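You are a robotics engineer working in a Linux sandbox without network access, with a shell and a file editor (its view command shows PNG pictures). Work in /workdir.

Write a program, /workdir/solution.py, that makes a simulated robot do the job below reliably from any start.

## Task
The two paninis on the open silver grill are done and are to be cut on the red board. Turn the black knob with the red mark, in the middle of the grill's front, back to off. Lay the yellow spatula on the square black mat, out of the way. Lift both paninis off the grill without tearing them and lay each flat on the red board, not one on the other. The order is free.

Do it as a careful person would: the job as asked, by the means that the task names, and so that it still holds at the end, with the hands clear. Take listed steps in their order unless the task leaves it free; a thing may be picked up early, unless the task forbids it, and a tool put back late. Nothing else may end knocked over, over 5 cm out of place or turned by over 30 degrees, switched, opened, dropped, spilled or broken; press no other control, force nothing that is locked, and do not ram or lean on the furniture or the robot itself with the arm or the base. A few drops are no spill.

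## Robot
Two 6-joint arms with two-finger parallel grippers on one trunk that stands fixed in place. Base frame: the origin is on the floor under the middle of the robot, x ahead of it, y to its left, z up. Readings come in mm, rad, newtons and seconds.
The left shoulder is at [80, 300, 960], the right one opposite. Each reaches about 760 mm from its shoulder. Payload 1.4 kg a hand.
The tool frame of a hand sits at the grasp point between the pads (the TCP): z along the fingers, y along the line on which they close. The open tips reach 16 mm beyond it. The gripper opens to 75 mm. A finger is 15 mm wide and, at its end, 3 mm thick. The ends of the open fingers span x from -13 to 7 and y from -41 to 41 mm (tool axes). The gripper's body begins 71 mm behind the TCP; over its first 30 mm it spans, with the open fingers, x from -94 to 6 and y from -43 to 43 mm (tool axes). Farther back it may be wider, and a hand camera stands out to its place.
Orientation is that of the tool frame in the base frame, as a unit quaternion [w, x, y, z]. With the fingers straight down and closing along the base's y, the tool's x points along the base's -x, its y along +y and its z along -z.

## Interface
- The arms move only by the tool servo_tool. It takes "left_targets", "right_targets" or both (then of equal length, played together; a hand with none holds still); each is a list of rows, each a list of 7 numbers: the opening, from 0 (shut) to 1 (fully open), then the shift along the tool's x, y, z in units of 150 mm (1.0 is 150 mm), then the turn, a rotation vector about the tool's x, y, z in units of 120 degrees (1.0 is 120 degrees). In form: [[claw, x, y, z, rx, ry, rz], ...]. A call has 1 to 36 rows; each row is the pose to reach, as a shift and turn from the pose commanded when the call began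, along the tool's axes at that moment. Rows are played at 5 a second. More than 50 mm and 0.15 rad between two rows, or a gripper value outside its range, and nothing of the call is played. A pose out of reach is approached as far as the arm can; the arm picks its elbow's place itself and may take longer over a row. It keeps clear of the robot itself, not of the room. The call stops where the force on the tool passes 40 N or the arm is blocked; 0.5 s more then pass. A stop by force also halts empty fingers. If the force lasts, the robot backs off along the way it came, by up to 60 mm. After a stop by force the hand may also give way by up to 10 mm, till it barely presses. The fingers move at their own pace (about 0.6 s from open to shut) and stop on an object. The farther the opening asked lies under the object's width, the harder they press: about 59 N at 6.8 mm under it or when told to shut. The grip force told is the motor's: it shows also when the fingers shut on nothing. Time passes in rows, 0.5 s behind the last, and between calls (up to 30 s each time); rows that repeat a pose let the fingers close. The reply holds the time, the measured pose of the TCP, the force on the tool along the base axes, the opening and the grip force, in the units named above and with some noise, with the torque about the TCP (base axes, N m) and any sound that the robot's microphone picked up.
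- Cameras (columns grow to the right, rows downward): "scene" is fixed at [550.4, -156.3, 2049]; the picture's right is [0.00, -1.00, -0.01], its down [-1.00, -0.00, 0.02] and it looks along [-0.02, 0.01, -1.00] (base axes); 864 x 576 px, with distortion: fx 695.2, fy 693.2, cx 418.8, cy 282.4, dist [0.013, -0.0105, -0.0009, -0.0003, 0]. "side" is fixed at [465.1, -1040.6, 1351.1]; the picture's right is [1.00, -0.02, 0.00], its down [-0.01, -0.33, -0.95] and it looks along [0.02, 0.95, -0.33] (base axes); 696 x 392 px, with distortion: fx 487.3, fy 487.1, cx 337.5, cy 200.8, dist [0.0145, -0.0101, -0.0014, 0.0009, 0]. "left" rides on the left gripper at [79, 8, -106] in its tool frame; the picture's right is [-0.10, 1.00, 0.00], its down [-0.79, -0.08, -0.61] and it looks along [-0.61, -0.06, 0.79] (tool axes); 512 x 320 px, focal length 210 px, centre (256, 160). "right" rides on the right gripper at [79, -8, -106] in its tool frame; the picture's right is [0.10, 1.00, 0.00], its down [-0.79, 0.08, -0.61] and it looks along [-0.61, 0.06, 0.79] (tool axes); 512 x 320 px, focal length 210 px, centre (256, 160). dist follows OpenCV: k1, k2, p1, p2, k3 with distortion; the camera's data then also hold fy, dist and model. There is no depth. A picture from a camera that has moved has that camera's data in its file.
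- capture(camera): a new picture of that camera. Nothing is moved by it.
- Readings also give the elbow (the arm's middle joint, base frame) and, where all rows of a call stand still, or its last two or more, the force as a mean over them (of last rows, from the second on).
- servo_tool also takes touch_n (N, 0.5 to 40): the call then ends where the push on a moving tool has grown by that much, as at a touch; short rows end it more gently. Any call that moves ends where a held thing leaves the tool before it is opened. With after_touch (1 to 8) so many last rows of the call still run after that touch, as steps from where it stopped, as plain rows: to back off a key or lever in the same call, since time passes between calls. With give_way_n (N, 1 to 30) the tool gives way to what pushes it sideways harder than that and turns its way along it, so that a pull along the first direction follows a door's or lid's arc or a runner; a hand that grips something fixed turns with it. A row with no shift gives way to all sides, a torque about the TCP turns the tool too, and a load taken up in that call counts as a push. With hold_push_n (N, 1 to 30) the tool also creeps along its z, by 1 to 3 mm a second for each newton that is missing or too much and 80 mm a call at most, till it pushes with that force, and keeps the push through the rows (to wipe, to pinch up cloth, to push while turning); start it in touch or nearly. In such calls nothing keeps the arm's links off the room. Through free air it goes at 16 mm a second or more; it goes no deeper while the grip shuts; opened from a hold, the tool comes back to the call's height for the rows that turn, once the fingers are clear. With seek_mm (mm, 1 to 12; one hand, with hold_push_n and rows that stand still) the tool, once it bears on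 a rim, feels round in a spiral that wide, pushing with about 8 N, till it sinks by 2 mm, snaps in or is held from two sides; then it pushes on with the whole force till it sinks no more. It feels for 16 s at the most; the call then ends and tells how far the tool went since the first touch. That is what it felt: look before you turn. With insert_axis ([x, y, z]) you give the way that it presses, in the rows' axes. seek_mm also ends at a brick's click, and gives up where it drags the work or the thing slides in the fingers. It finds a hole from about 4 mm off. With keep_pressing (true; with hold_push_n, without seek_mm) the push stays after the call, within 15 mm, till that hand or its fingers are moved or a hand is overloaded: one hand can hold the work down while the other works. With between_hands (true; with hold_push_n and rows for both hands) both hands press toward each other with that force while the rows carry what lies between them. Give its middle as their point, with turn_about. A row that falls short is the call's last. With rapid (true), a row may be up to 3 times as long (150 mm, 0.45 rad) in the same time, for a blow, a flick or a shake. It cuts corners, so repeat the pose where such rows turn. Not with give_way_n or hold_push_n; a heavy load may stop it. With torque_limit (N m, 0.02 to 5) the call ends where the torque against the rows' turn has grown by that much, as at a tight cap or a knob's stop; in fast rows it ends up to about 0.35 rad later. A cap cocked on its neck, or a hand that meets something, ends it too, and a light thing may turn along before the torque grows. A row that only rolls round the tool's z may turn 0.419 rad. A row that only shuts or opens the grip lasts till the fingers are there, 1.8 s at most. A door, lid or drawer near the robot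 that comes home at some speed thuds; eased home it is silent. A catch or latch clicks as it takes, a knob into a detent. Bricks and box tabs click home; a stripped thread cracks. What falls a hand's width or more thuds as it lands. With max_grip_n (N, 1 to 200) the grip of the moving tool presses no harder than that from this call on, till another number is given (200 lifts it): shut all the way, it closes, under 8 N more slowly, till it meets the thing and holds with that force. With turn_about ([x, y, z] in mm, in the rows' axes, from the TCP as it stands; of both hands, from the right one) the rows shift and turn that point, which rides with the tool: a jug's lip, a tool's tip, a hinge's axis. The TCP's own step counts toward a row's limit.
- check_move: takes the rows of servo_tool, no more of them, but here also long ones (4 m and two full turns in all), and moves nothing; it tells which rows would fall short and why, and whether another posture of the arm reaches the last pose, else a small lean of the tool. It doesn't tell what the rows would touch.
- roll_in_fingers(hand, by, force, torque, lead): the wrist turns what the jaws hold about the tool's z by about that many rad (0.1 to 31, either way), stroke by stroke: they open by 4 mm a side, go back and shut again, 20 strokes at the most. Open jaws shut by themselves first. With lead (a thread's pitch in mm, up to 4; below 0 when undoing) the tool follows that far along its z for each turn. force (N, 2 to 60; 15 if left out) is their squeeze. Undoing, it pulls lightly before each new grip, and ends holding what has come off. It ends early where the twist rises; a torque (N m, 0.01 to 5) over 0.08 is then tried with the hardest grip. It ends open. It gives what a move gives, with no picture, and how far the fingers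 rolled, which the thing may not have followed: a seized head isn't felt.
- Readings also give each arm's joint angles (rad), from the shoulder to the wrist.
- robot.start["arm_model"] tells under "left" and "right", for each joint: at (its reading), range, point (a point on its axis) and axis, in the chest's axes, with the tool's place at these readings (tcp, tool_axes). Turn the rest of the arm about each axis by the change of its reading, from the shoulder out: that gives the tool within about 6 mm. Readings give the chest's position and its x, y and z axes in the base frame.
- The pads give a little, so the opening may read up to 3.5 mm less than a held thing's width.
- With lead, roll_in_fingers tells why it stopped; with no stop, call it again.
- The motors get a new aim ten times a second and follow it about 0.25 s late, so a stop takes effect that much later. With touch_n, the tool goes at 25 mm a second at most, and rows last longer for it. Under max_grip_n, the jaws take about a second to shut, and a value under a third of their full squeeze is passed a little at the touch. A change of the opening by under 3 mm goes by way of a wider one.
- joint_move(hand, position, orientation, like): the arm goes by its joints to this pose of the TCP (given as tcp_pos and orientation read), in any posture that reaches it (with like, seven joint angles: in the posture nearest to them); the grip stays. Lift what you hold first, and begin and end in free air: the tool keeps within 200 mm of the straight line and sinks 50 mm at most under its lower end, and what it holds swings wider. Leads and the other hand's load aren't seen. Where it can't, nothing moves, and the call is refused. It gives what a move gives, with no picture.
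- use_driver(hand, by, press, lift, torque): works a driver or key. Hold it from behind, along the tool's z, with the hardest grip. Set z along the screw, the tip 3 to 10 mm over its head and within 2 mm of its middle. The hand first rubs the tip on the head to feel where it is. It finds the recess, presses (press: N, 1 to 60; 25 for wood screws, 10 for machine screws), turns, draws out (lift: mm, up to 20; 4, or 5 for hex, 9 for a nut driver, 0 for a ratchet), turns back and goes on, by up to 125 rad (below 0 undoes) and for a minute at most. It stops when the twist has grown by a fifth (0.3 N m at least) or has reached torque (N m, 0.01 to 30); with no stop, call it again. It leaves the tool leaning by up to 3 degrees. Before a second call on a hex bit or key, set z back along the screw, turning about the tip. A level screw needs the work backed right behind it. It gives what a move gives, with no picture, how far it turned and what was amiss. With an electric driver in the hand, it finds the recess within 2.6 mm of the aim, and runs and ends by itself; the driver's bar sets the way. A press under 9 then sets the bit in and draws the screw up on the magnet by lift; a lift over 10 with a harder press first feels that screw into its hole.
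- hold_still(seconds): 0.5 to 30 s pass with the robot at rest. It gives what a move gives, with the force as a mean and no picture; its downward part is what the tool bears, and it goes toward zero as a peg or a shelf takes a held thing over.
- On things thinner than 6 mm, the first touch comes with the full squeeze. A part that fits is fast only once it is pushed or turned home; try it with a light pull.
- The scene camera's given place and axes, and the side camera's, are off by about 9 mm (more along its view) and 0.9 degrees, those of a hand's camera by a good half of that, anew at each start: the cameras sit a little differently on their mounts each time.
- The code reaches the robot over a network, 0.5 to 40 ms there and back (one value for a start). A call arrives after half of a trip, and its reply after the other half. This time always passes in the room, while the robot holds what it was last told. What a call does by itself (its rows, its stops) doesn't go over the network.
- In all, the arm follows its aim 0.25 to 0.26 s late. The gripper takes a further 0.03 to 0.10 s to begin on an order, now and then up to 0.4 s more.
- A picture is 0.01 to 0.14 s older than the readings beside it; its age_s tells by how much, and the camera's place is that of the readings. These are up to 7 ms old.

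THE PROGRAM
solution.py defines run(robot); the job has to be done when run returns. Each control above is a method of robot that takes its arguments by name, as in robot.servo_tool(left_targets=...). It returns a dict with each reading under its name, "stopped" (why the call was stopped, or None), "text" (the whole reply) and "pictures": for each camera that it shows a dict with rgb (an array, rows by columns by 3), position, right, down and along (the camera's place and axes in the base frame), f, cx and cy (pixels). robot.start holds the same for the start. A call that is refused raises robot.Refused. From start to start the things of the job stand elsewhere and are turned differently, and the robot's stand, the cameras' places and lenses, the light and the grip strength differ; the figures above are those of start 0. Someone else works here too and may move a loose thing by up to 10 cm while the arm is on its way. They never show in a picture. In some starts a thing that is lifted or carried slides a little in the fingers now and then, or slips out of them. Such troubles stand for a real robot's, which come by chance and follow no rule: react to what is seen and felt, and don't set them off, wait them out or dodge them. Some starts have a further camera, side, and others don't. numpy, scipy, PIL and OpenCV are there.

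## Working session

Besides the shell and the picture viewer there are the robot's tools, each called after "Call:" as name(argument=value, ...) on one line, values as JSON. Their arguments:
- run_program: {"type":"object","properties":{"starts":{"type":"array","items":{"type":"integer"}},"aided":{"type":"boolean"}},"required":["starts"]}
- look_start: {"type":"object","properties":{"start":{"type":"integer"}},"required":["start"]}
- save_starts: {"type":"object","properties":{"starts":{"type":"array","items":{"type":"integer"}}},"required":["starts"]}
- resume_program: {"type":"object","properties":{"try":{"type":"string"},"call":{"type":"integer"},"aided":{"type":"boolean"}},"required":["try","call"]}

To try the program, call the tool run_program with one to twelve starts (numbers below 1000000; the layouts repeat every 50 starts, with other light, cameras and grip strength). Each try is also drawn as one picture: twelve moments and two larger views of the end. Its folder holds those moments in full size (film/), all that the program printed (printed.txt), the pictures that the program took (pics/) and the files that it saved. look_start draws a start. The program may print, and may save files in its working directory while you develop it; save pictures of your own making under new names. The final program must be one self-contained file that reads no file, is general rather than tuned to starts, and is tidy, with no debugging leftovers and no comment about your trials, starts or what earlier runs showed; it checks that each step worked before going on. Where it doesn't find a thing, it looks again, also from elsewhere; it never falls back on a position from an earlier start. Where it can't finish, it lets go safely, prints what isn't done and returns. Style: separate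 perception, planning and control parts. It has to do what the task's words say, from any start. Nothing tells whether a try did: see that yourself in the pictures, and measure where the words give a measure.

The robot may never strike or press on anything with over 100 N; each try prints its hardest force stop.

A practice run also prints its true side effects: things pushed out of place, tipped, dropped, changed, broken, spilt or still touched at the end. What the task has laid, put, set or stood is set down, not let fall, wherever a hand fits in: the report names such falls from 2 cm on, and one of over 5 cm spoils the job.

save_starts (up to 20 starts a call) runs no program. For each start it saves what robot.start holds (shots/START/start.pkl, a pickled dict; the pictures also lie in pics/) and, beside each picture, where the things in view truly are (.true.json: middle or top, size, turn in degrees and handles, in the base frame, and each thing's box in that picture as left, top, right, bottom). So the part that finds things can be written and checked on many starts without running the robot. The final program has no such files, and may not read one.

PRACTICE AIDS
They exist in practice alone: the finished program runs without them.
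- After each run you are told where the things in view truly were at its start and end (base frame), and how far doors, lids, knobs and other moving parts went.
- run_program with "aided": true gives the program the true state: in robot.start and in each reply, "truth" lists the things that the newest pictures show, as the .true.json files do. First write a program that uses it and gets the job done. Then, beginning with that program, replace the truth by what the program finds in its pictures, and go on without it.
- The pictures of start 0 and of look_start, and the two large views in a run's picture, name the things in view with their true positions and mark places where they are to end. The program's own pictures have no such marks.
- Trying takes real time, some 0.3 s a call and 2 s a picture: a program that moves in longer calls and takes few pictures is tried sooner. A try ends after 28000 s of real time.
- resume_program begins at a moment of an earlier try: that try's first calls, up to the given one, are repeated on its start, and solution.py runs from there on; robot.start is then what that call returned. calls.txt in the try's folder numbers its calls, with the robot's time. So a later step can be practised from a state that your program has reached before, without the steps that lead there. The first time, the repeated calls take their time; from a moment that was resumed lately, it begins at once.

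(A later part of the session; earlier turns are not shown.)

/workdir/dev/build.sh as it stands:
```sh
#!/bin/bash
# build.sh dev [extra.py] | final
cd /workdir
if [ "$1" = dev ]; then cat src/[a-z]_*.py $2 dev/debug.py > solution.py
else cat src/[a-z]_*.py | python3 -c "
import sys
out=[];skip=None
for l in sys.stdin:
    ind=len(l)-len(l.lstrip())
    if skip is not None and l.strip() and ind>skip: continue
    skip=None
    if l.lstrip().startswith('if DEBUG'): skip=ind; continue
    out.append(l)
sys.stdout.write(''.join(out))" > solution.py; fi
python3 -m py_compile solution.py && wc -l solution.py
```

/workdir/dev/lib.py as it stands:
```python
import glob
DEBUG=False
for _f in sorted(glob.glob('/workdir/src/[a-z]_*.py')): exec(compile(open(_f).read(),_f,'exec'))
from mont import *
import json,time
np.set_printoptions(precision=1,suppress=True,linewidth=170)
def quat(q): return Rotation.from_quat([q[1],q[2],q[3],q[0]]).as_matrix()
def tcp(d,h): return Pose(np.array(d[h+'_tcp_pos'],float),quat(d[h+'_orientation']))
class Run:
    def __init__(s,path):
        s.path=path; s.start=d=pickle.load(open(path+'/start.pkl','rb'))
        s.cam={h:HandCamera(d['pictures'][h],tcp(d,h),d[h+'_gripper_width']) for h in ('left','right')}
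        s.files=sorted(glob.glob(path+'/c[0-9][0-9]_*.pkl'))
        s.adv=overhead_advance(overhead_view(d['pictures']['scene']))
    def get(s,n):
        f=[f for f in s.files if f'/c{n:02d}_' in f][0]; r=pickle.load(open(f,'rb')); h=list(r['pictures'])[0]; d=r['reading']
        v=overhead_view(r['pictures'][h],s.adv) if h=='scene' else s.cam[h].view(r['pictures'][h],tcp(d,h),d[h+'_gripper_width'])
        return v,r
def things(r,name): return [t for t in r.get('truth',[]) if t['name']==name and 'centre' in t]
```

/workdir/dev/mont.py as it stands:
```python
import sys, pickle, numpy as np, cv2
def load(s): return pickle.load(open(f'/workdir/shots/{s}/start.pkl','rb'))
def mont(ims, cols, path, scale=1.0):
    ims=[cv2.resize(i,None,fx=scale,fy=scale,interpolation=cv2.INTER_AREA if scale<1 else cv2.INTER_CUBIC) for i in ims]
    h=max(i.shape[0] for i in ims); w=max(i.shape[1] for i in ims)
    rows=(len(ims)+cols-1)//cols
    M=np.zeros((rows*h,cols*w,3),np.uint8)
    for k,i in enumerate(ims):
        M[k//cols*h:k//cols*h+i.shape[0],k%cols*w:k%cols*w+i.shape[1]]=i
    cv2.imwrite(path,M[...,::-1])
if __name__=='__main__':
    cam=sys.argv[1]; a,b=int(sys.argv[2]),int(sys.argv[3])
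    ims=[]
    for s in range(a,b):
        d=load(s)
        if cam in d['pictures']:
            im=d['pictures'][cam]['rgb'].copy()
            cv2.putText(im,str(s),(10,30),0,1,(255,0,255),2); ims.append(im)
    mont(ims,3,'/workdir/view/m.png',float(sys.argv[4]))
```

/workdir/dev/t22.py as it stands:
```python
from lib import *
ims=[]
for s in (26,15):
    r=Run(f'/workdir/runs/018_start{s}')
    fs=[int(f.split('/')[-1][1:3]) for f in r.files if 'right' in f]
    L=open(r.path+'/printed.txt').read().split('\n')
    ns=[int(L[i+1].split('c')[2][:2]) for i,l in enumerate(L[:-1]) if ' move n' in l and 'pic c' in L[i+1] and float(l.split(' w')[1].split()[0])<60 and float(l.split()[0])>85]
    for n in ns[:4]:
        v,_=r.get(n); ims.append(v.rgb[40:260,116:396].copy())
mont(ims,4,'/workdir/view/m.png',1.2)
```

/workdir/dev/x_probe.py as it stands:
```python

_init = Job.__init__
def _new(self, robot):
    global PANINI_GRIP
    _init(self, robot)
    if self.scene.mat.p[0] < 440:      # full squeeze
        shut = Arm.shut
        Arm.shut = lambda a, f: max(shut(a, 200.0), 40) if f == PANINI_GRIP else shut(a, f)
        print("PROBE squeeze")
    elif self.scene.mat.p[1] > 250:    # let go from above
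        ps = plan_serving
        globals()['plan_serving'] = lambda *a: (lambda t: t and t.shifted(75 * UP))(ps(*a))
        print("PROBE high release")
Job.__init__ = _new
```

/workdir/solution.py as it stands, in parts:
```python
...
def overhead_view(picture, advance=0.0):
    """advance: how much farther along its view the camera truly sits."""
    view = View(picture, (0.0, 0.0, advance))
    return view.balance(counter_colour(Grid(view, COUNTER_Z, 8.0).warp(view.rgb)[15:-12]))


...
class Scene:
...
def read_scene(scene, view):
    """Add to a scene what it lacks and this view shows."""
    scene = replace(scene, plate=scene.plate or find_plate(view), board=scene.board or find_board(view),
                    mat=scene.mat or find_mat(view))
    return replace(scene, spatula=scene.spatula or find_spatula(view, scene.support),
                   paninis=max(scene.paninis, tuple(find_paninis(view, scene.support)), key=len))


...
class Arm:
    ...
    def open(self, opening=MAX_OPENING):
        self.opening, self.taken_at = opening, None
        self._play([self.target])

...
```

View /workdir/view/m.png

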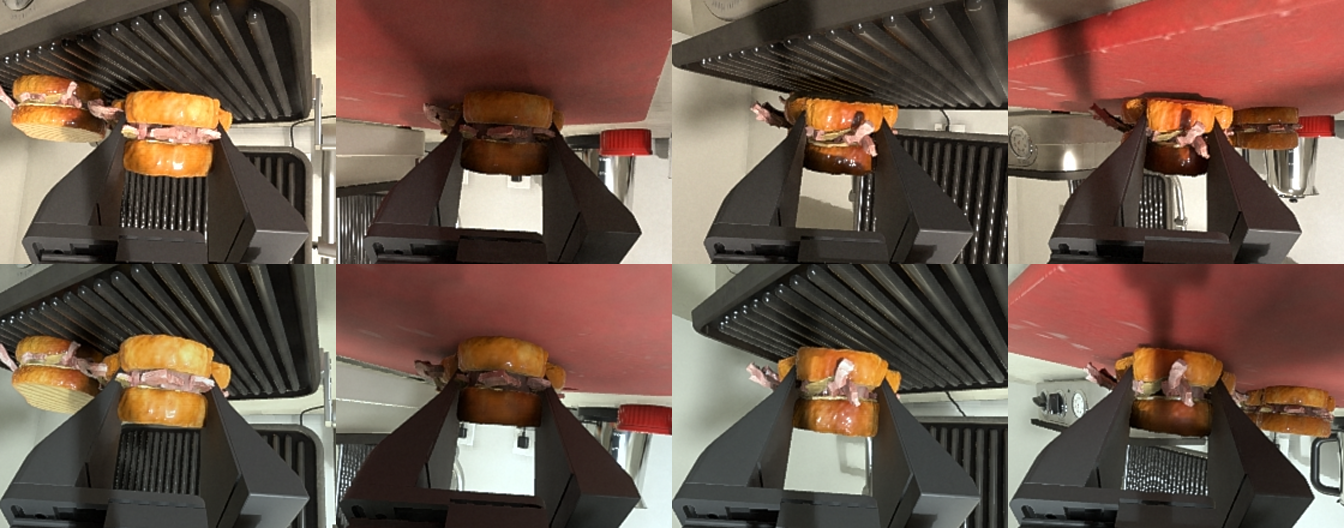

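```bash
cd /workdir; grep -n 'PROBE' solution.py runs/018_start26/solution.py runs/018_start*/printed.txt; head -3 runs/018_start26/printed.txt | cut -c1-200; grep -m1 SCENE runs/018_start26/printed.txt runs/018_start15/printed.txt; cd dev; python3 - <<'E'
exec(open('lib.py').read())
for s in (26,15):
    r=Run(f'/workdir/runs/018_start{s}'); sc=read_scene(Scene(),overhead_view(r.start['pictures']['scene'],r.adv)); print(sc.mat and sc.mat.p)
E
```

```text
solution.py:1373:        print("PROBE squeeze")
solution.py:1377:        print("PROBE high release")
runs/018_start26/solution.py:1373:        print("PROBE squeeze")
runs/018_start26/solution.py:1377:        print("PROBE high release")
3.4 r travel n10 p[ 455 -516  976] e[-2.  -3.5  5.7] 1.1d F[0 0 2] M[-7  4  0] w75.0 g0.1 K80.5 S550,-181,936/-90.0/1 P620,-457,1024 P616,-590,1024 M422,176,913 A550,-180,915  
   pic c01_right
   knob share 0.83 [ 522.7 -509.   946.1] [ 520.6 -509.1  946.7] casing 2.0 angle 83.0 lit True
runs/018_start26/printed.txt:SCENE G [ 644 -511 1004]-0 B [ 552 -172  921]-0 M [426 184 916]-1 S [ 552 -173  916]90 -364 [('[ 618 -582 1004]-55', -345), ('[ 620 -447 1004]-34', -198)]
runs/018_start15/printed.txt:SCENE G [ 641 -474 1004]-0 B [ 546 -132  921]0 M [531 268 916]68 S [ 545 -133  916]90 -368 [('[ 613 -541 1004]-55', -347), ('[ 616 -406 1004]-35', -198)]
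[441.4 180.2 916. ]
[536.1 246.5 916. ]
```

```bash
cd /workdir; sed -i 's/< 440/< 460/; s/> 250/> 230/' dev/x_probe.py; dev/build.sh dev dev/x_probe.py
```

```text
1422 solution.py
```

Call:
run_program(starts=[26,15], aided=true)

```text
start 26: the program ran to its end; ended at 151 s after 112 calls; force stops 0; side effects: none; picture: runs/019_start26/film.png
truly, at the start (base frame, mm): function dial middle [512.0, -518.0, 957.0], turned to 80.5 degrees (shut 0.0, open 80.0); high heat spatula middle [550.0, -181.0, 936.0], turned -90.0 degrees; table mat top [422.0, 176.0, 916.0], turned 179.0 degrees; panini middle [620.0, -457.0, 1024.0]; board top [550.0, -180.0, 921.0], turned 0.0 degrees; panini middle [616.0, -590.0, 1024.0]; table mat middle [422.0, 176.0, 913.0], turned 179.0 degrees; heat dial middle [512.0, -590.0, 956.0], turned to 216.0 degrees (shut 0.0, open 216.0); dinner plate middle [550.0, 600.0, 922.0], turned -90.0 degrees; left cabinet drawer middle [542.0, 555.0, 778.0], slid to 0.0 (shut 0.0, open 475.0)
truly, at the end (base frame, mm): function dial middle [512.0, -518.0, 957.0], turned to 0.8 degrees (shut 0.0, open 80.0); high heat spatula middle [428.0, 183.0, 932.0], turned -44.0 degrees; table mat top [422.0, 176.0, 916.0], turned 179.0 degrees; panini middle [606.0, -151.0, 941.0]; board top [550.0, -180.0, 921.0], turned 0.0 degrees; panini middle [477.0, -188.0, 941.0]; heat dial middle [512.0, -590.0, 956.0], turned to 216.0 degrees (shut 0.0, open 216.0); dinner plate middle [550.0, 600.0, 922.0], turned -90.0 degrees; table mat middle [422.0, 176.0, 913.0], turned 179.0 degrees; left cabinet drawer middle [542.0, 555.0, 778.0], slid to 0.0 (shut 0.0, open 475.0); panini grill middle [650.0, -520.0, 974.0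], turned -90.0 degrees; top right drawer unit drawer middle [542.0, -590.0, 778.0], slid to 0.0 (shut 0.0, open 475.0)
truly, parts that move: function dial turns from 0 (shut) to 80 (open) degrees: 80.5 at the start, 0.8 to 80.5 on the way, 0.8 at the end; heat dial turns from 0 (shut) to 216 (open) degrees: 216 at the start, 216 to 216 on the way, 216 at the end; left cabinet drawer slides from 0 (shut) to 475 (open) mm: 0 at the start, 0 to 0 on the way, 0 at the end; top right drawer unit drawer slides from 0 (shut) to 475 (open) mm: 0 at the start, 0 to 0 on the way, 0 at the end; second right drawer unit drawer slides from 0 (shut) to 475 (open) mm: 0 at the start, 0 to 0 on the way, 0 at the end; upper grill plate turns from 0 (shut) to 21 (open) degrees: 2.6 at the start, 2.1 to 2.6 on the way, 2.1 at the end; grill lid turns from 0 (shut) to 90 (open) degrees: 90 at the start, 90 to 90 on the way, 90 at the end; middle cabinet drawer slides from 0 (shut) to 475 (open) mm: 0 at the start, 0 to 0 on the way, 0 at the end
                                                                                                                                                                                                                                                                                                                                                                                                                                                                                                                                                                                                                                                                                                                                                                                                                                                                                                                                                                                                                                                                                                                                                                                                                                                                                                                                                                                                           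                                                                                                                                                                                                                                                                                                                                                                                                                                                                                                                                                                                                                                                                                                                                                                                                                                                                                                                                                                                                                                                                                                                                                                                      END

start 15: the program ran to its end; ended at 149 s after 109 calls; force stops 0; side effects: none; picture: runs/019_start15/film.png
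truly, at the start (base frame, mm): function dial middle [512.0, -468.0, 957.0], turned to 80.5 degrees (shut 0.0, open 80.0); high heat spatula middle [550.0, -131.0, 936.0], turned -90.0 degrees; table mat top [535.0, 272.0, 916.0], turned 68.0 degrees; panini middle [620.0, -407.0, 1024.0]; board top [550.0, -130.0, 921.0], turned 0.0 degrees; panini middle [616.0, -540.0, 1024.0]; table mat middle [535.0, 272.0, 913.0], turned 68.0 degrees; heat dial middle [512.0, -540.0, 956.0], turned to 216.0 degrees (shut 0.0, open 216.0); top right drawer unit drawer middle [542.0, -540.0, 778.0], slid to 0.0 (shut 0.0, open 475.0); panini grill middle [650.0, -470.0, 974.0], turned -90.0 degrees; middle cabinet drawer middle [542.0, 35.0, 778.0], slid to 0.0 (shut 0.0, open 475.0); dinner plate middle [550.0, 650.0, 922.0], turned -90.0 degrees
truly, at the end (base frame, mm): function dial middle [512.0, -468.0, 957.0], turned to -0.7 degrees (shut 0.0, open 80.0); high heat spatula middle [531.0, 259.0, 932.0], turned -68.0 degrees; table mat top [534.0, 271.0, 916.0], turned 68.0 degrees; panini middle [586.0, -126.0, 941.0]; board top [550.0, -130.0, 921.0], turned 0.0 degrees; panini middle [459.0, -165.0, 941.0]; heat dial middle [512.0, -540.0, 956.0], turned to 216.0 degrees (shut 0.0, open 216.0); dinner plate middle [550.0, 650.0, 922.0], turned -90.0 degrees; table mat middle [534.0, 271.0, 913.0], turned 68.0 degrees; panini grill middle [650.0, -470.0, 974.0], turned -90.0 degrees; top right drawer unit drawer middle [542.0, -540.0, 778.0], slid to 0.0 (shut 0.0, open 475.0)
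truly, parts that move: function dial turns from 0 (shut) to 80 (open) degrees: 80.5 at the start, -0.8 to 80.5 on the way, -0.7 at the end; heat dial turns from 0 (shut) to 216 (open) degrees: 216 at the start, 216 to 216 on the way, 216 at the end; top right drawer unit drawer slides from 0 (shut) to 475 (open) mm: 0 at the start, 0 to 0 on the way, 0 at the end; middle cabinet drawer slides from 0 (shut) to 475 (open) mm: 0 at the start, 0 to 0 on the way, 0 at the end; second right drawer unit drawer slides from 0 (shut) to 475 (open) mm: 0 at the start, 0 to 0 on the way, 0 at the end; upper grill plate turns from 0 (shut) to 21 (open) degrees: 2.6 at the start, 2.1 to 2.6 on the way, 2.1 at the end; grill lid turns from 0 (shut) to 90 (open) degrees: 90 at the start, 90 to 90 on the way, 90 at the end; left cabinet drawer slides from 0 (shut) to 475 (open) mm: 0 at the start, 0 to 0 on the way, 0 at the end
                                                                                                                                                                                                                                                                                                                                                                                                                                                                                                                                                                                                                                                                                                                                                                                                                                                                                                                                                                                                                                                                                                                                                                                                                                                                                                                                                                                                                                                                                                                                 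                                                                                                                                                                                                                                                                                                                                                                                                                                                                                                                                                                                                                                                                                                                                                                                                                                                                                                                                                                                                                                                                END
```

```bash
cd /workdir; p() { grep PROBE runs/019_start$1/printed.txt; sed -n '/PINCH/,$p' runs/019_start$1/printed.txt | grep -v hover | sed -E 's/ +/ /g; s/ M\[[^]]*\]//; s/ K-?[0-9.]+//; s/stopped in row/row/; s/; the commanded.*//; s/ e\[[^]]*\] [0-9.]+d//' | grep -E 'shut|travel|paninis|open|move n([5-9]|1[0-9])' | grep -v 'w7[45].[0-9] g0.[0-9] $' | cut -c1-160 | head -$2; }; p 26 14; p 15 12; cd dev; sed -i 's/018_start/019_start/' t22.py;  python3 t22.py
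```

```text
PROBE squeeze
81.0 r travel n11 p[ 541 -402 1044] F[ 6 -1 2] w74.8 g0.2 A550,-180,915 
86.3 r move n6 p[ 586 -431 1017] F[-7 2 -2] w74.8 g0.1 P620,-458,1024 
88.5 r shut n2 p[ 586 -431 1016] F[-9 1 0] w56.0 g5.2 P621,-458,1024 
92.1 r shut n2 p[ 593 -435 1016] F[-4 1 1] w60.4 g5.2 P625,-460,1024 
93.1 r shut n2 p[ 594 -435 1018] F[-6 2 0] w26.0 g26.4 P625,-460,1025 
94.1 r shut n2 p[ 595 -436 1019] F[1 0 0] w13.8 g53.7 P625,-461,1026 
95.0 r shut n2 p[ 595 -436 1019] F[-4 1 0] w13.2 g50.1 
97.2 r move n8 p[ 574 -426 1044] F[-2 -1 -4] w13.0 g48.7 P602,-454,1044 
103.0 r travel n24 p[ 561 -132 986] F[2 0 1] w12.8 g49.2 P592,-149,985 
106.5 r move n10 p[ 574 -131 936] F[4 3 3] w12.8 g49.2 P603,-150,943 
107.7 r open n1 p[ 574 -131 936] F[2 2 1] w74.6 g0.0 P606,-151,942 
109.2 r move n5 p[ 541 -112 1000] F[-2 -2 -3] w74.6 g0.0 P606,-151,941 
116.9 r travel n11 p[ 551 -520 1054] F[ 3 -3 3] w74.6 g0.1 A550,-180,915 
123.2 r move n6 p[ 592 -552 1012] F[-6 4 -3] w74.6 g0.3 P627,-593,1024 
PROBE high release
85.9 r travel n12 p[ 539 -358 1042] F[10 0 4] w75.0 g0.1 A550,-130,915 
91.1 r move n6 p[ 585 -384 1039] F[-7 1 -4] w75.0 g0.1 P626,-410,1024 
93.1 r shut n2 p[ 586 -385 1040] F[-5 1 1] w57.9 g4.7 P628,-410,1024 
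94.0 r shut n2 p[ 586 -385 1040] F[-5 0 -1] w48.4 g5.3 
95.0 r shut n2 p[ 586 -385 1040] F[-6 1 0] w46.2 g7.4 
97.3 r move n9 p[ 565 -376 1080] F[-9 0 -6] w40.8 g7.6 P604,-402,1049 
101.9 r travel n18 p[ 544 -98 1053] F[-4 -3 -4] w38.1 g7.2 P582,-131,1007 right hand out of reach, approached as far as the arm can: row 17 (row 17: the arm can
104.5 r move n7 p[ 544 -97 1046] F[ 2 1 -2] w38.1 g8.1 P586,-129,1017 right hand out of reach, approached as far as the arm can: row 1 (row 1: the arm can't tak
105.2 r open n1 p[ 566 -90 1026] F[4 2 1] w75.0 g0.1 P586,-126,941 
106.3 r move n5 p[ 538 -80 1060] F[ 4 1 -2] w75.0 g0.0 right hand out of reach, approached as far as the arm can: row 3 (row 3: the arm can't take that pose fro
paninis: the right hand fell short of its aim
117.3 r travel n11 p[ 552 -475 1039] F[-3 1 -3] w75.0 g0.1 A550,-130,915 
```

View /workdir/view/m.png

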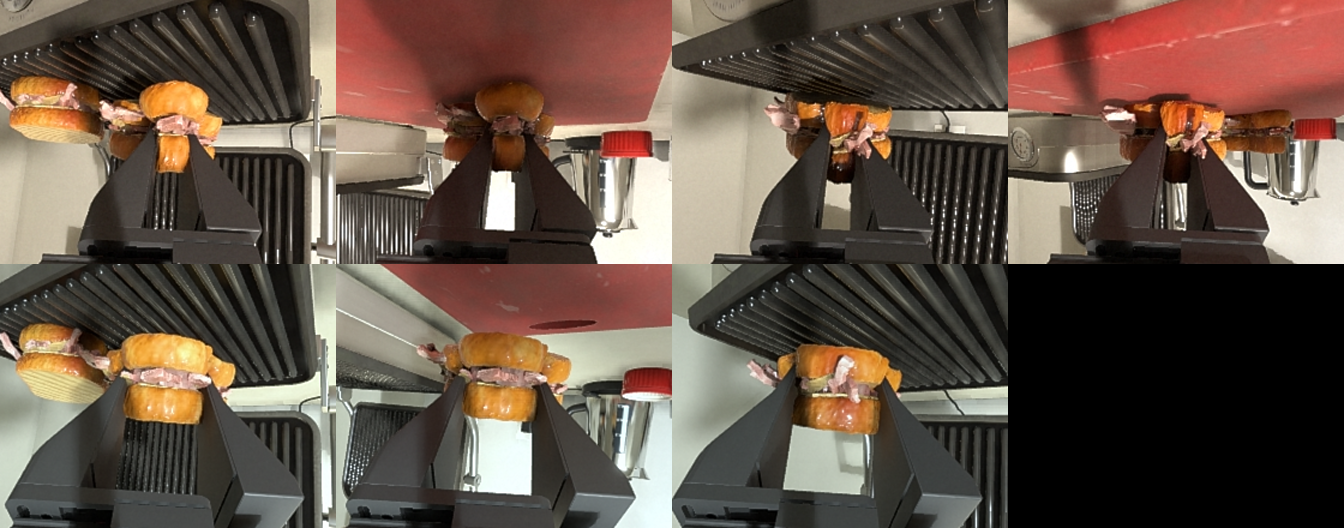

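```bash
cd /workdir; dev/build.sh dev; wc -l src/*.py solution.py; cat dev/build.sh; cat src/a_head.py src/b_see.py
```

```text
1408 solution.py
   163 src/a_head.py
   251 src/b_see.py
   144 src/c_hand.py
   405 src/d_plan.py
   155 src/e_arm.py
   246 src/f_job.py
  1408 solution.py
  2772 total
#!/bin/bash
# build.sh dev [extra.py] | final
cd /workdir
if [ "$1" = dev ]; then cat src/[a-z]_*.py $2 dev/debug.py > solution.py
else cat src/[a-z]_*.py | python3 -c "
import sys
out=[];skip=None
for l in sys.stdin:
    ind=len(l)-len(l.lstrip())
    if skip is not None and l.strip() and ind>skip: continue
    skip=None
    if l.lstrip().startswith('if DEBUG'): skip=ind; continue
    out.append(l)
sys.stdout.write(''.join(out))" > solution.py; fi
python3 -m py_compile solution.py && wc -l solution.py
"""Turn the grill off, lay the spatula on the mat and both paninis on the board.

The overhead camera gives a rough map of the counter.  Before each grasp the hand's
own camera measures the thing against the fingers, and after each step a new picture
tells whether it worked.  Lengths are in mm, in the robot's base frame.
"""
import itertools
from collections import Counter
from contextlib import suppress
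from dataclasses import dataclass, replace

import cv2
import numpy as np
from scipy.ndimage import gaussian_filter1d, minimum_filter1d
from scipy.spatial.transform import Rotation

# ======================================================================================
# Sizes of the room, the things and the hand
# ======================================================================================

COUNTER_FRONT, COUNTER_Z = 315.0, 910.0
BOARD_SIZE, BOARD_Z = (379.0, 259.0), COUNTER_Z + 11
MAT_SIZE, MAT_Z = (301.0, 291.0), COUNTER_Z + 6
PLATE_SIZE, PLATE_Z = (240.0, 314.0), COUNTER_Z + 94       # the grill's black cooking plate
PANINI_THICKNESS = 40.0

# The grill's casing with its knobs, and its open lid: middle of the top and size, from the plate.
GRILL_PARTS = (((0, 0, -20), (286, 334)), ((210, 0, 330), (170, 390)))

# The middle knob in the frame of the plate: its disc's centre and its axis (inward).
KNOB_OFFSET = np.array([-123.0, 2.0, -48.0])
KNOB_AXIS = np.array([0.985, 0.0, -0.174])
KNOB_RADIUS, KNOB_BAR_HEIGHT = 18.5, 18.0
PANEL_HEIGHT = 69.3         # of the grill's front, which bears the knobs

# The spatula as it lies: place along it (blade positive), half width, height.
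SPATULA_PROFILE = np.array([
    [-155, 3, 4], [-150, 9, 5], [-140, 12, 7], [-110, 13, 13], [-70, 13, 21],
    [-30, 10.5, 28], [0, 9, 31], [20, 9, 29], [36, 10.5, 22], [50, 17, 15],
    [62, 28, 9], [72, 35, 5], [110, 37, 4], [150, 35, 6], [155, 31, 6]], float)

SPATULA_PARTS = (((-45, 0, 35), (220, 28)), ((105, 0, 12), (100, 74)))
SPATULA_FEET = np.array([[85.0, 0, 0], [-135.0, 0, 0]])
SPATULA_NECK = np.array([-10.0, 0, 27.0])

# A finger's rim in tool axes, with y counted outward from its pad.
FINGER = np.array([[-58, 0, -62], [-9.5, 0, 12], [5.5, 0, 15.6], [5.5, 2.5, 15.6],
                   [6, 7, -12], [6, 23, -49], [6, 24, -62]])
CAMERA = np.array([79.0, 0.0, -106.0])
MAX_OPENING = 75.0

# How the things are held.
KNOB_SLANT = 20.0           # degrees between the fingers and the knob's axis
KNOB_TIP_GAP = 7.0          # from the fingertips to the knob's disc
PINCH_TIP_GAP = 6.0         # from the fingertips to what a panini lies on
PINCH_SEAT = 48.0           # from the TCP to a panini's middle once it fills the open jaws
PINCH_PUSH = 33.0           # the hand goes on to here, so that it surely does
ELBOW_ROOM = 12.0           # a panini that is nearer to another thing may be leaning on it
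SPATULA_LIFT, PANINI_LIFT = 45.0, 50.0
KNOB_OPENING, SPATULA_OPENING = 26.0, 48.0
KNOB_GRIP, SPATULA_GRIP = 20.0, 30.0        # N
PANINI_TOUCH, PANINI_GRIP = 8.0, 12.0       # N, to feel its width and to carry it


# ======================================================================================
# Geometry
# ======================================================================================

UP = np.array([0.0, 0.0, 1.0])


def rot(vector):
    return Rotation.from_rotvec(vector).as_matrix()


def rotvec(matrix):
    return Rotation.from_matrix(matrix).as_rotvec()


def turn(axis, degrees):
    return rot(np.asarray(axis, float) * np.radians(degrees))


def unit(vector):
    return vector / np.linalg.norm(vector, axis=-1, keepdims=True)


def wrap(degrees, period=360.0):
    return (degrees + period / 2) % period - period / 2


@dataclass(frozen=True)
class Pose:
    p: np.ndarray
    R: np.ndarray

    @staticmethod
    def flat(x, y, z, yaw):
        return Pose(np.array([x, y, z], float), turn(UP, yaw))

    @property
    def yaw(self):
        return float(np.degrees(np.arctan2(self.R[1, 0], self.R[0, 0])))

    def apply(self, points):
        return np.asarray(points, float) @ self.R.T + self.p

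    def local(self, points):
        return (np.asarray(points, float) - self.p) @ self.R

    def __matmul__(self, other):
        return Pose(self.apply(other.p), self.R @ other.R)

    def inverse(self):
        return Pose(-self.R.T @ self.p, self.R.T)

    def shifted(self, shift):
        return Pose(self.p + shift, self.R)

    def advanced(self, distance):
        """Shifted along its own z, which for a hand is along the fingers."""
        return self.shifted(distance * self.R[:, 2])

    def at_height(self, z):
        return self.shifted(UP * (z - self.p[2]))

    def toward(self, other, share):
        return Pose(self.p + share * (other.p - self.p),
                    rot(share * rotvec(other.R @ self.R.T)) @ self.R)

    def gap(self, other):
        """Distance in mm and angle in degrees to another pose."""
        return (float(np.linalg.norm(other.p - self.p)),
                float(np.degrees(np.linalg.norm(rotvec(other.R @ self.R.T)))))


def hand_axes(heading, tilt, lean=0.0):
    """Fingers down, tilted toward a heading and leant to its left; they close across it."""
    return (turn(UP, heading) @ turn([1, 0, 0], lean) @ turn([0, -1, 0], tilt)
            @ np.diag([-1.0, 1.0, -1.0]))


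def resample(polygon, count):
    """Evenly spaced points on a closed polygon."""
    closed = np.vstack([polygon, polygon[:1]])
    arc = np.r_[0, np.cumsum(np.linalg.norm(np.diff(closed, axis=0), axis=1))]
    at = (np.arange(count) + 0.5) * arc[-1] / count
    return np.column_stack([np.interp(at, arc, column) for column in closed.T])


def rectangle(size):
    return np.array([[1, 1, 0], [-1, 1, 0], [-1, -1, 0], [1, -1, 0]]) * [size[0] / 2, size[1] / 2, 0]


def depth_inside(polygon, points):
    """How far each point lies inside a polygon, seen from above; negative outside."""
    contour = np.ascontiguousarray(polygon[:, :2], np.float32)
    return np.array([cv2.pointPolygonTest(contour, (float(x), float(y)), True)
                     for x, y in np.atleast_2d(points)[:, :2]])


SPATULA_OUTLINE = resample(np.vstack([SPATULA_PROFILE, SPATULA_PROFILE[::-1] * [1, -1, 1]]), 140)


# ======================================================================================
# Perception: pictures, colours and contours
# ======================================================================================

def ramp(values, low, high):
    return np.clip((values - low) / (high - low), 0, 1).astype(np.float32)


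def counter_colour(pixels):
    """The colour of the pale counter among these pixels, which serves as white."""
    pixels = pixels.reshape(-1, 3).astype(float)
    top = pixels.max(axis=1)
    pale = (pixels.min(axis=1) > 0.55 * top) & (top > max(np.median(top), 0.7 * np.percentile(top, 90)))
    unclipped = pale & (top < 250)
    chosen = unclipped if unclipped.sum() > 200 else pale
    return np.median(pixels[chosen], axis=0) if chosen.any() else np.full(3, 200.0)


class View:
    """One picture with its camera, and maps from 0 to 1 of the colours that matter."""

    def __init__(self, picture, mount_shift=(0.0, 0.0, 0.0)):
        self.rgb = np.asarray(picture["rgb"])
        axes = np.array([picture["right"], picture["down"], picture["along"]], float).T
        self.pose = Pose(np.asarray(picture["position"], float) + axes @ mount_shift, axes)
        self.focal = np.array([picture["f"], picture.get("fy", picture["f"])], float)
        self.centre = np.array([picture["cx"], picture["cy"]], float)
        self.dist = np.asarray(picture.get("dist", np.zeros(5)), float)
        self.visible = np.ones(self.rgb.shape[:2], np.float32)

    def balance(self, white):
        r, g, b = np.moveaxis(self.rgb / white, 2, 0)
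        total = r + g + b + 0.15
        self.light = (total / 3 - 0.05).astype(np.float32)
        self.yellowness = cv2.GaussianBlur((g - b) / total, (0, 0), 0.6)
        self.redness = cv2.GaussianBlur((r - g) / total, (0, 0), 0.6)
        return self

    @property
    def dark(self):
        """On a log scale, so that an edge is as strong in shadow as in full light."""
        return ramp(np.log(self.light + 0.02), np.log(1.1), np.log(0.25)) * ramp(self.redness, 0.16, 0.1)

    @property
    def red(self):
        return ramp(self.redness, 0.08, 0.16) * ramp(self.yellowness, 0.06, 0.03)

    @property
    def yellow(self):
        return ramp(self.yellowness - 0.5 * self.redness, 0.1, 0.17)

    @property
    def crumb(self):
        """The toasted face of a panini, without its browner crust."""
        return (ramp(self.yellowness, 0.04, 0.07) * ramp(self.yellowness, 0.2, 0.15)
                * ramp(self.redness, 0.12, 0.08) * ramp(self.light, 0.25, 0.4))

    @property
    def bread(self):
        """All of a panini: face, crust and filling."""
        return (ramp(self.yellowness + self.redness, 0.05, 0.12) * ramp(self.light, 0.08, 0.2)
                * (1 - self.red * ramp(self.redness, 0.15, 0.2)))

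    def project(self, points):
        local = self.pose.local(points)
        x, y = np.moveaxis(local[..., :2] / np.maximum(local[..., 2:], 1.0), -1, 0)
        k1, k2, p1, p2, k3 = self.dist
        r2 = np.minimum(x * x + y * y, 4.0)
        gain = 1 + r2 * (k1 + r2 * (k2 + r2 * k3))
        bent = np.stack([x * gain + 2 * p1 * x * y + p2 * (r2 + 2 * x * x),
                         y * gain + 2 * p2 * x * y + p1 * (r2 + 2 * y * y)], axis=-1)
        return bent * self.focal + self.centre


def sample(image, pixels):
    pixels = pixels.astype(np.float32)
    return cv2.remap(image, pixels[..., 0], pixels[..., 1], cv2.INTER_LINEAR)


class Grid:
    """The working part of the counter as seen from straight above: rows are x, columns y."""

    LOW, HIGH = np.array([200.0, -900.0]), np.array([900.0, 600.0])

    def __init__(self, view, z, step):
        self.step = step
        x, y = np.meshgrid(*map(np.arange, self.LOW, self.HIGH, (step, step)), indexing="ij")
        self.points = np.stack([x, y, np.full_like(x, z)], axis=-1)
        self.pixels = view.project(self.points)

    def warp(self, image):
        return sample(image, self.pixels)

    def place(self, cells):
        """Base x and y of (column, row) cells."""
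        return self.LOW + self.step * np.asarray(cells, float)[..., ::-1]


def traced(*outlines):
    """Contour of a thin thing: its outlines themselves, with outward normals in the picture."""
    def normals(pixels):
        along = unit(np.roll(pixels, -1, axis=0) - np.roll(pixels, 1, axis=0))
        return np.sign(cv2.contourArea(pixels.astype(np.float32), oriented=True)) * along[:, ::-1] * [1, -1]

    def contour(view, pose):
        return np.vstack(outlines), np.vstack([normals(view.project(pose.apply(o))) for o in outlines])
    return contour


def silhouette(solid):
    """Contour of a convex thing, given by points on its surface."""
    def contour(view, pose):
        pixels = view.project(pose.apply(solid))
        hull = cv2.convexHull(pixels.astype(np.float32), returnPoints=False)[:, 0]
        rim = resample(np.column_stack([10 * pixels, solid])[hull], 80)
        return traced(rim[:, 2:])(view, pose)
    return contour


def find_edges(view, image, pixels, normals, reach):
    """Along each normal, the offset and strength of the best step down from inside to out."""
    offsets = np.arange(-reach - 1.5, reach + 1.6, 0.5)
    line = pixels[:, None] + offsets[:, None] * normals[:, None]
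    values, clear = sample(image, line), sample(view.visible, line) > 0.9
    steps = (values[:, :-6] - values[:, 6:]) * clear[:, :-6] * clear[:, 6:]
    offsets = offsets[3:-3]
    best = offsets[np.argmax(steps * np.exp(-0.5 * (offsets / reach) ** 2), axis=1)]
    near = np.maximum(steps, 0) ** 2 * (np.abs(offsets - best[:, None]) <= 2) + 1e-9
    strength = np.sqrt(near.max(axis=1))
    return (near * offsets).sum(axis=1) / near.sum(axis=1), strength, clear[:, len(clear[0]) // 2]


def fit_contour(view, image, contour, pose, spread, reaches, start=None, noise=0.7):
    """Move a pose until the thing's contour lies on the edges of a colour map.

    spread holds the expected errors of the pose: shifts in mm, then turns in degrees,
    along the base axes.  Returns the pose and the share of the visible contour that fits.
    """
    spread = np.array(spread, float) * np.r_[1, 1, 1, np.radians([1, 1, 1])]

    def moved(x):
        return Pose(pose.p + (x * spread)[:3], rot((x * spread)[3:]) @ pose.R)

    start = start or pose
    x = np.r_[start.p - pose.p, rotvec(start.R @ pose.R.T)] / np.where(spread > 0, spread, np.inf)
    for reach in reaches:
        points, normals = contour(view, moved(x))
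        pixels = view.project(moved(x).apply(points))
        offsets, strength, seen = find_edges(view, image, pixels, normals, reach)
        slopes = np.column_stack([
            ((view.project(moved(x + 0.01 * e).apply(points)) - pixels) * normals).sum(axis=1) / 0.01
            for e in np.eye(6)])
        step = np.zeros(6)
        for width in (reach, reach / 2, max(reach / 4, 1.0)):
            misses = offsets - slopes @ step
            weights = ramp(strength, 0.1, 0.5) / (1 + (misses / width) ** 2) ** 2
            weights = weights * 20 / (len(points) * noise ** 2)
            step = np.linalg.solve(slopes.T @ (weights[:, None] * slopes) + np.eye(6),
                                   slopes.T @ (weights * offsets) - x)
        x = x + step
    fits = (strength > 0.2) & (np.abs(misses) < 2.0)
    return moved(x), fits.sum() / max(seen.sum(), 0.4 * len(seen))


def find_flat(view, image, outline, z, period, band, height_spread=0.0):
    """Search the counter for a shape lying at height z; its pose, or None."""
    grid = Grid(view, z + outline[:, 2].mean(), 4.0)
    half = int((np.linalg.norm(outline[:, :2], axis=1).max() + band) / grid.step) + 2
    plan = cv2.copyMakeBorder(grid.warp(image), half, half, half, half, cv2.BORDER_REPLICATE)
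    brush = cv2.getStructuringElement(cv2.MORPH_ELLIPSE, (2 * int(band / grid.step) + 1,) * 2)
    peaks = []
    for yaw in np.arange(-period / 2, period / 2, 3.0):
        shape = np.zeros((2 * half + 1,) * 2, np.uint8)
        corners = (outline @ turn(UP, yaw).T)[:, 1::-1] / grid.step + half
        cv2.fillPoly(shape, [np.round(corners * 16).astype(np.int32)], 1, shift=4)
        inner, outer = shape - cv2.erode(shape, brush), cv2.dilate(shape, brush) - shape
        template = (inner / inner.sum() - outer / outer.sum()).astype(np.float32)
        _, score, _, cell = cv2.minMaxLoc(cv2.matchTemplate(plan, template, cv2.TM_CCORR))
        peaks.append((score, Pose.flat(*grid.place(cell), z, yaw)))
    fits = [(*fit_contour(view, image, traced(outline), pose, (10, 10, height_spread, 0, 0, 4), (8, 5, 3)), score)
            for score, pose in sorted(peaks, key=lambda peak: -peak[0])[:12]]
    pose, share, score = max(fits, key=lambda fit: fit[1] + fit[2])
    return pose if share > 0.5 and score > 0.2 else None


# ======================================================================================
# Perception: the overhead camera
# ======================================================================================

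@dataclass(frozen=True)
class Panini:
    pose: Pose              # at the middle of its underside, x along its length
    outline: np.ndarray     # in that frame

    @property
    def footprint(self):
        return self.pose.apply(self.outline)


def overhead_view(picture, advance=0.0):
    """advance: how much farther along its view the camera truly sits."""
    view = View(picture, (0.0, 0.0, advance))
    return view.balance(counter_colour(Grid(view, COUNTER_Z, 8.0).warp(view.rgb)[15:-12]))


def overhead_advance(view):
    """The camera's error along its view, from the size at which it shows the board."""
    board = find_board(view, height_spread=25.0)
    return 0.0 if board is None else float((board.p[2] - BOARD_Z) / -view.pose.R[2, 2])


def find_board(view, height_spread=0.0):
    return find_flat(view, view.red, resample(rectangle(BOARD_SIZE), 120), BOARD_Z, 180, 28, height_spread)


def find_mat(view):
    return find_flat(view, view.dark, resample(rectangle(MAT_SIZE), 120), MAT_Z, 180, 28)


def find_plate(view):
    return find_flat(view, view.dark, resample(rectangle(PLATE_SIZE), 120), PLATE_Z, 180, 24)


def find_spatula(view, support):
    """support(points) gives the height of what lies under those points."""
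    pose = find_flat(view, view.yellow, SPATULA_OUTLINE, MAT_Z, 360, 12)
    return pose and pose.at_height(support(pose.apply(SPATULA_FEET)).mean())


def find_paninis(view, support):
    grid = Grid(view, PLATE_Z, 1.5)
    faces = (cv2.GaussianBlur(grid.warp(view.crumb), (0, 0), 1.0) > 0.5).astype(np.uint8)
    faces = cv2.morphologyEx(faces, cv2.MORPH_CLOSE, np.ones((2, 2), np.uint8))
    faces = cv2.morphologyEx(faces, cv2.MORPH_OPEN, cv2.getStructuringElement(cv2.MORPH_ELLIPSE, (21, 21)))
    eye, paninis = view.pose.p, []
    for contour in cv2.findContours(faces, cv2.RETR_EXTERNAL, cv2.CHAIN_APPROX_NONE)[0]:
        rays = np.insert(grid.place(contour[:, 0]), 2, PLATE_Z, axis=1) - eye
        floor = PLATE_Z
        for _ in range(3):
            top = eye + rays * (floor + PANINI_THICKNESS - eye[2]) / rays[:, 2:]
            floor = support(top.mean(axis=0, keepdims=True))[0]
        m = cv2.moments(top[:, :2].astype(np.float32))
        if not 4500 < m["m00"] < 13000:
            continue
        yaw = np.degrees(np.arctan2(2 * m["mu11"], m["mu20"] - m["mu02"])) / 2
        pose = Pose.flat(m["m10"] / m["m00"], m["m01"] / m["m00"], floor, yaw)
        outline = resample(pose.local(top) * [1, 1, 0], 192).reshape(48, 4, 3).mean(axis=1)
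        paninis.append(Panini(pose, outline))
    return paninis
```

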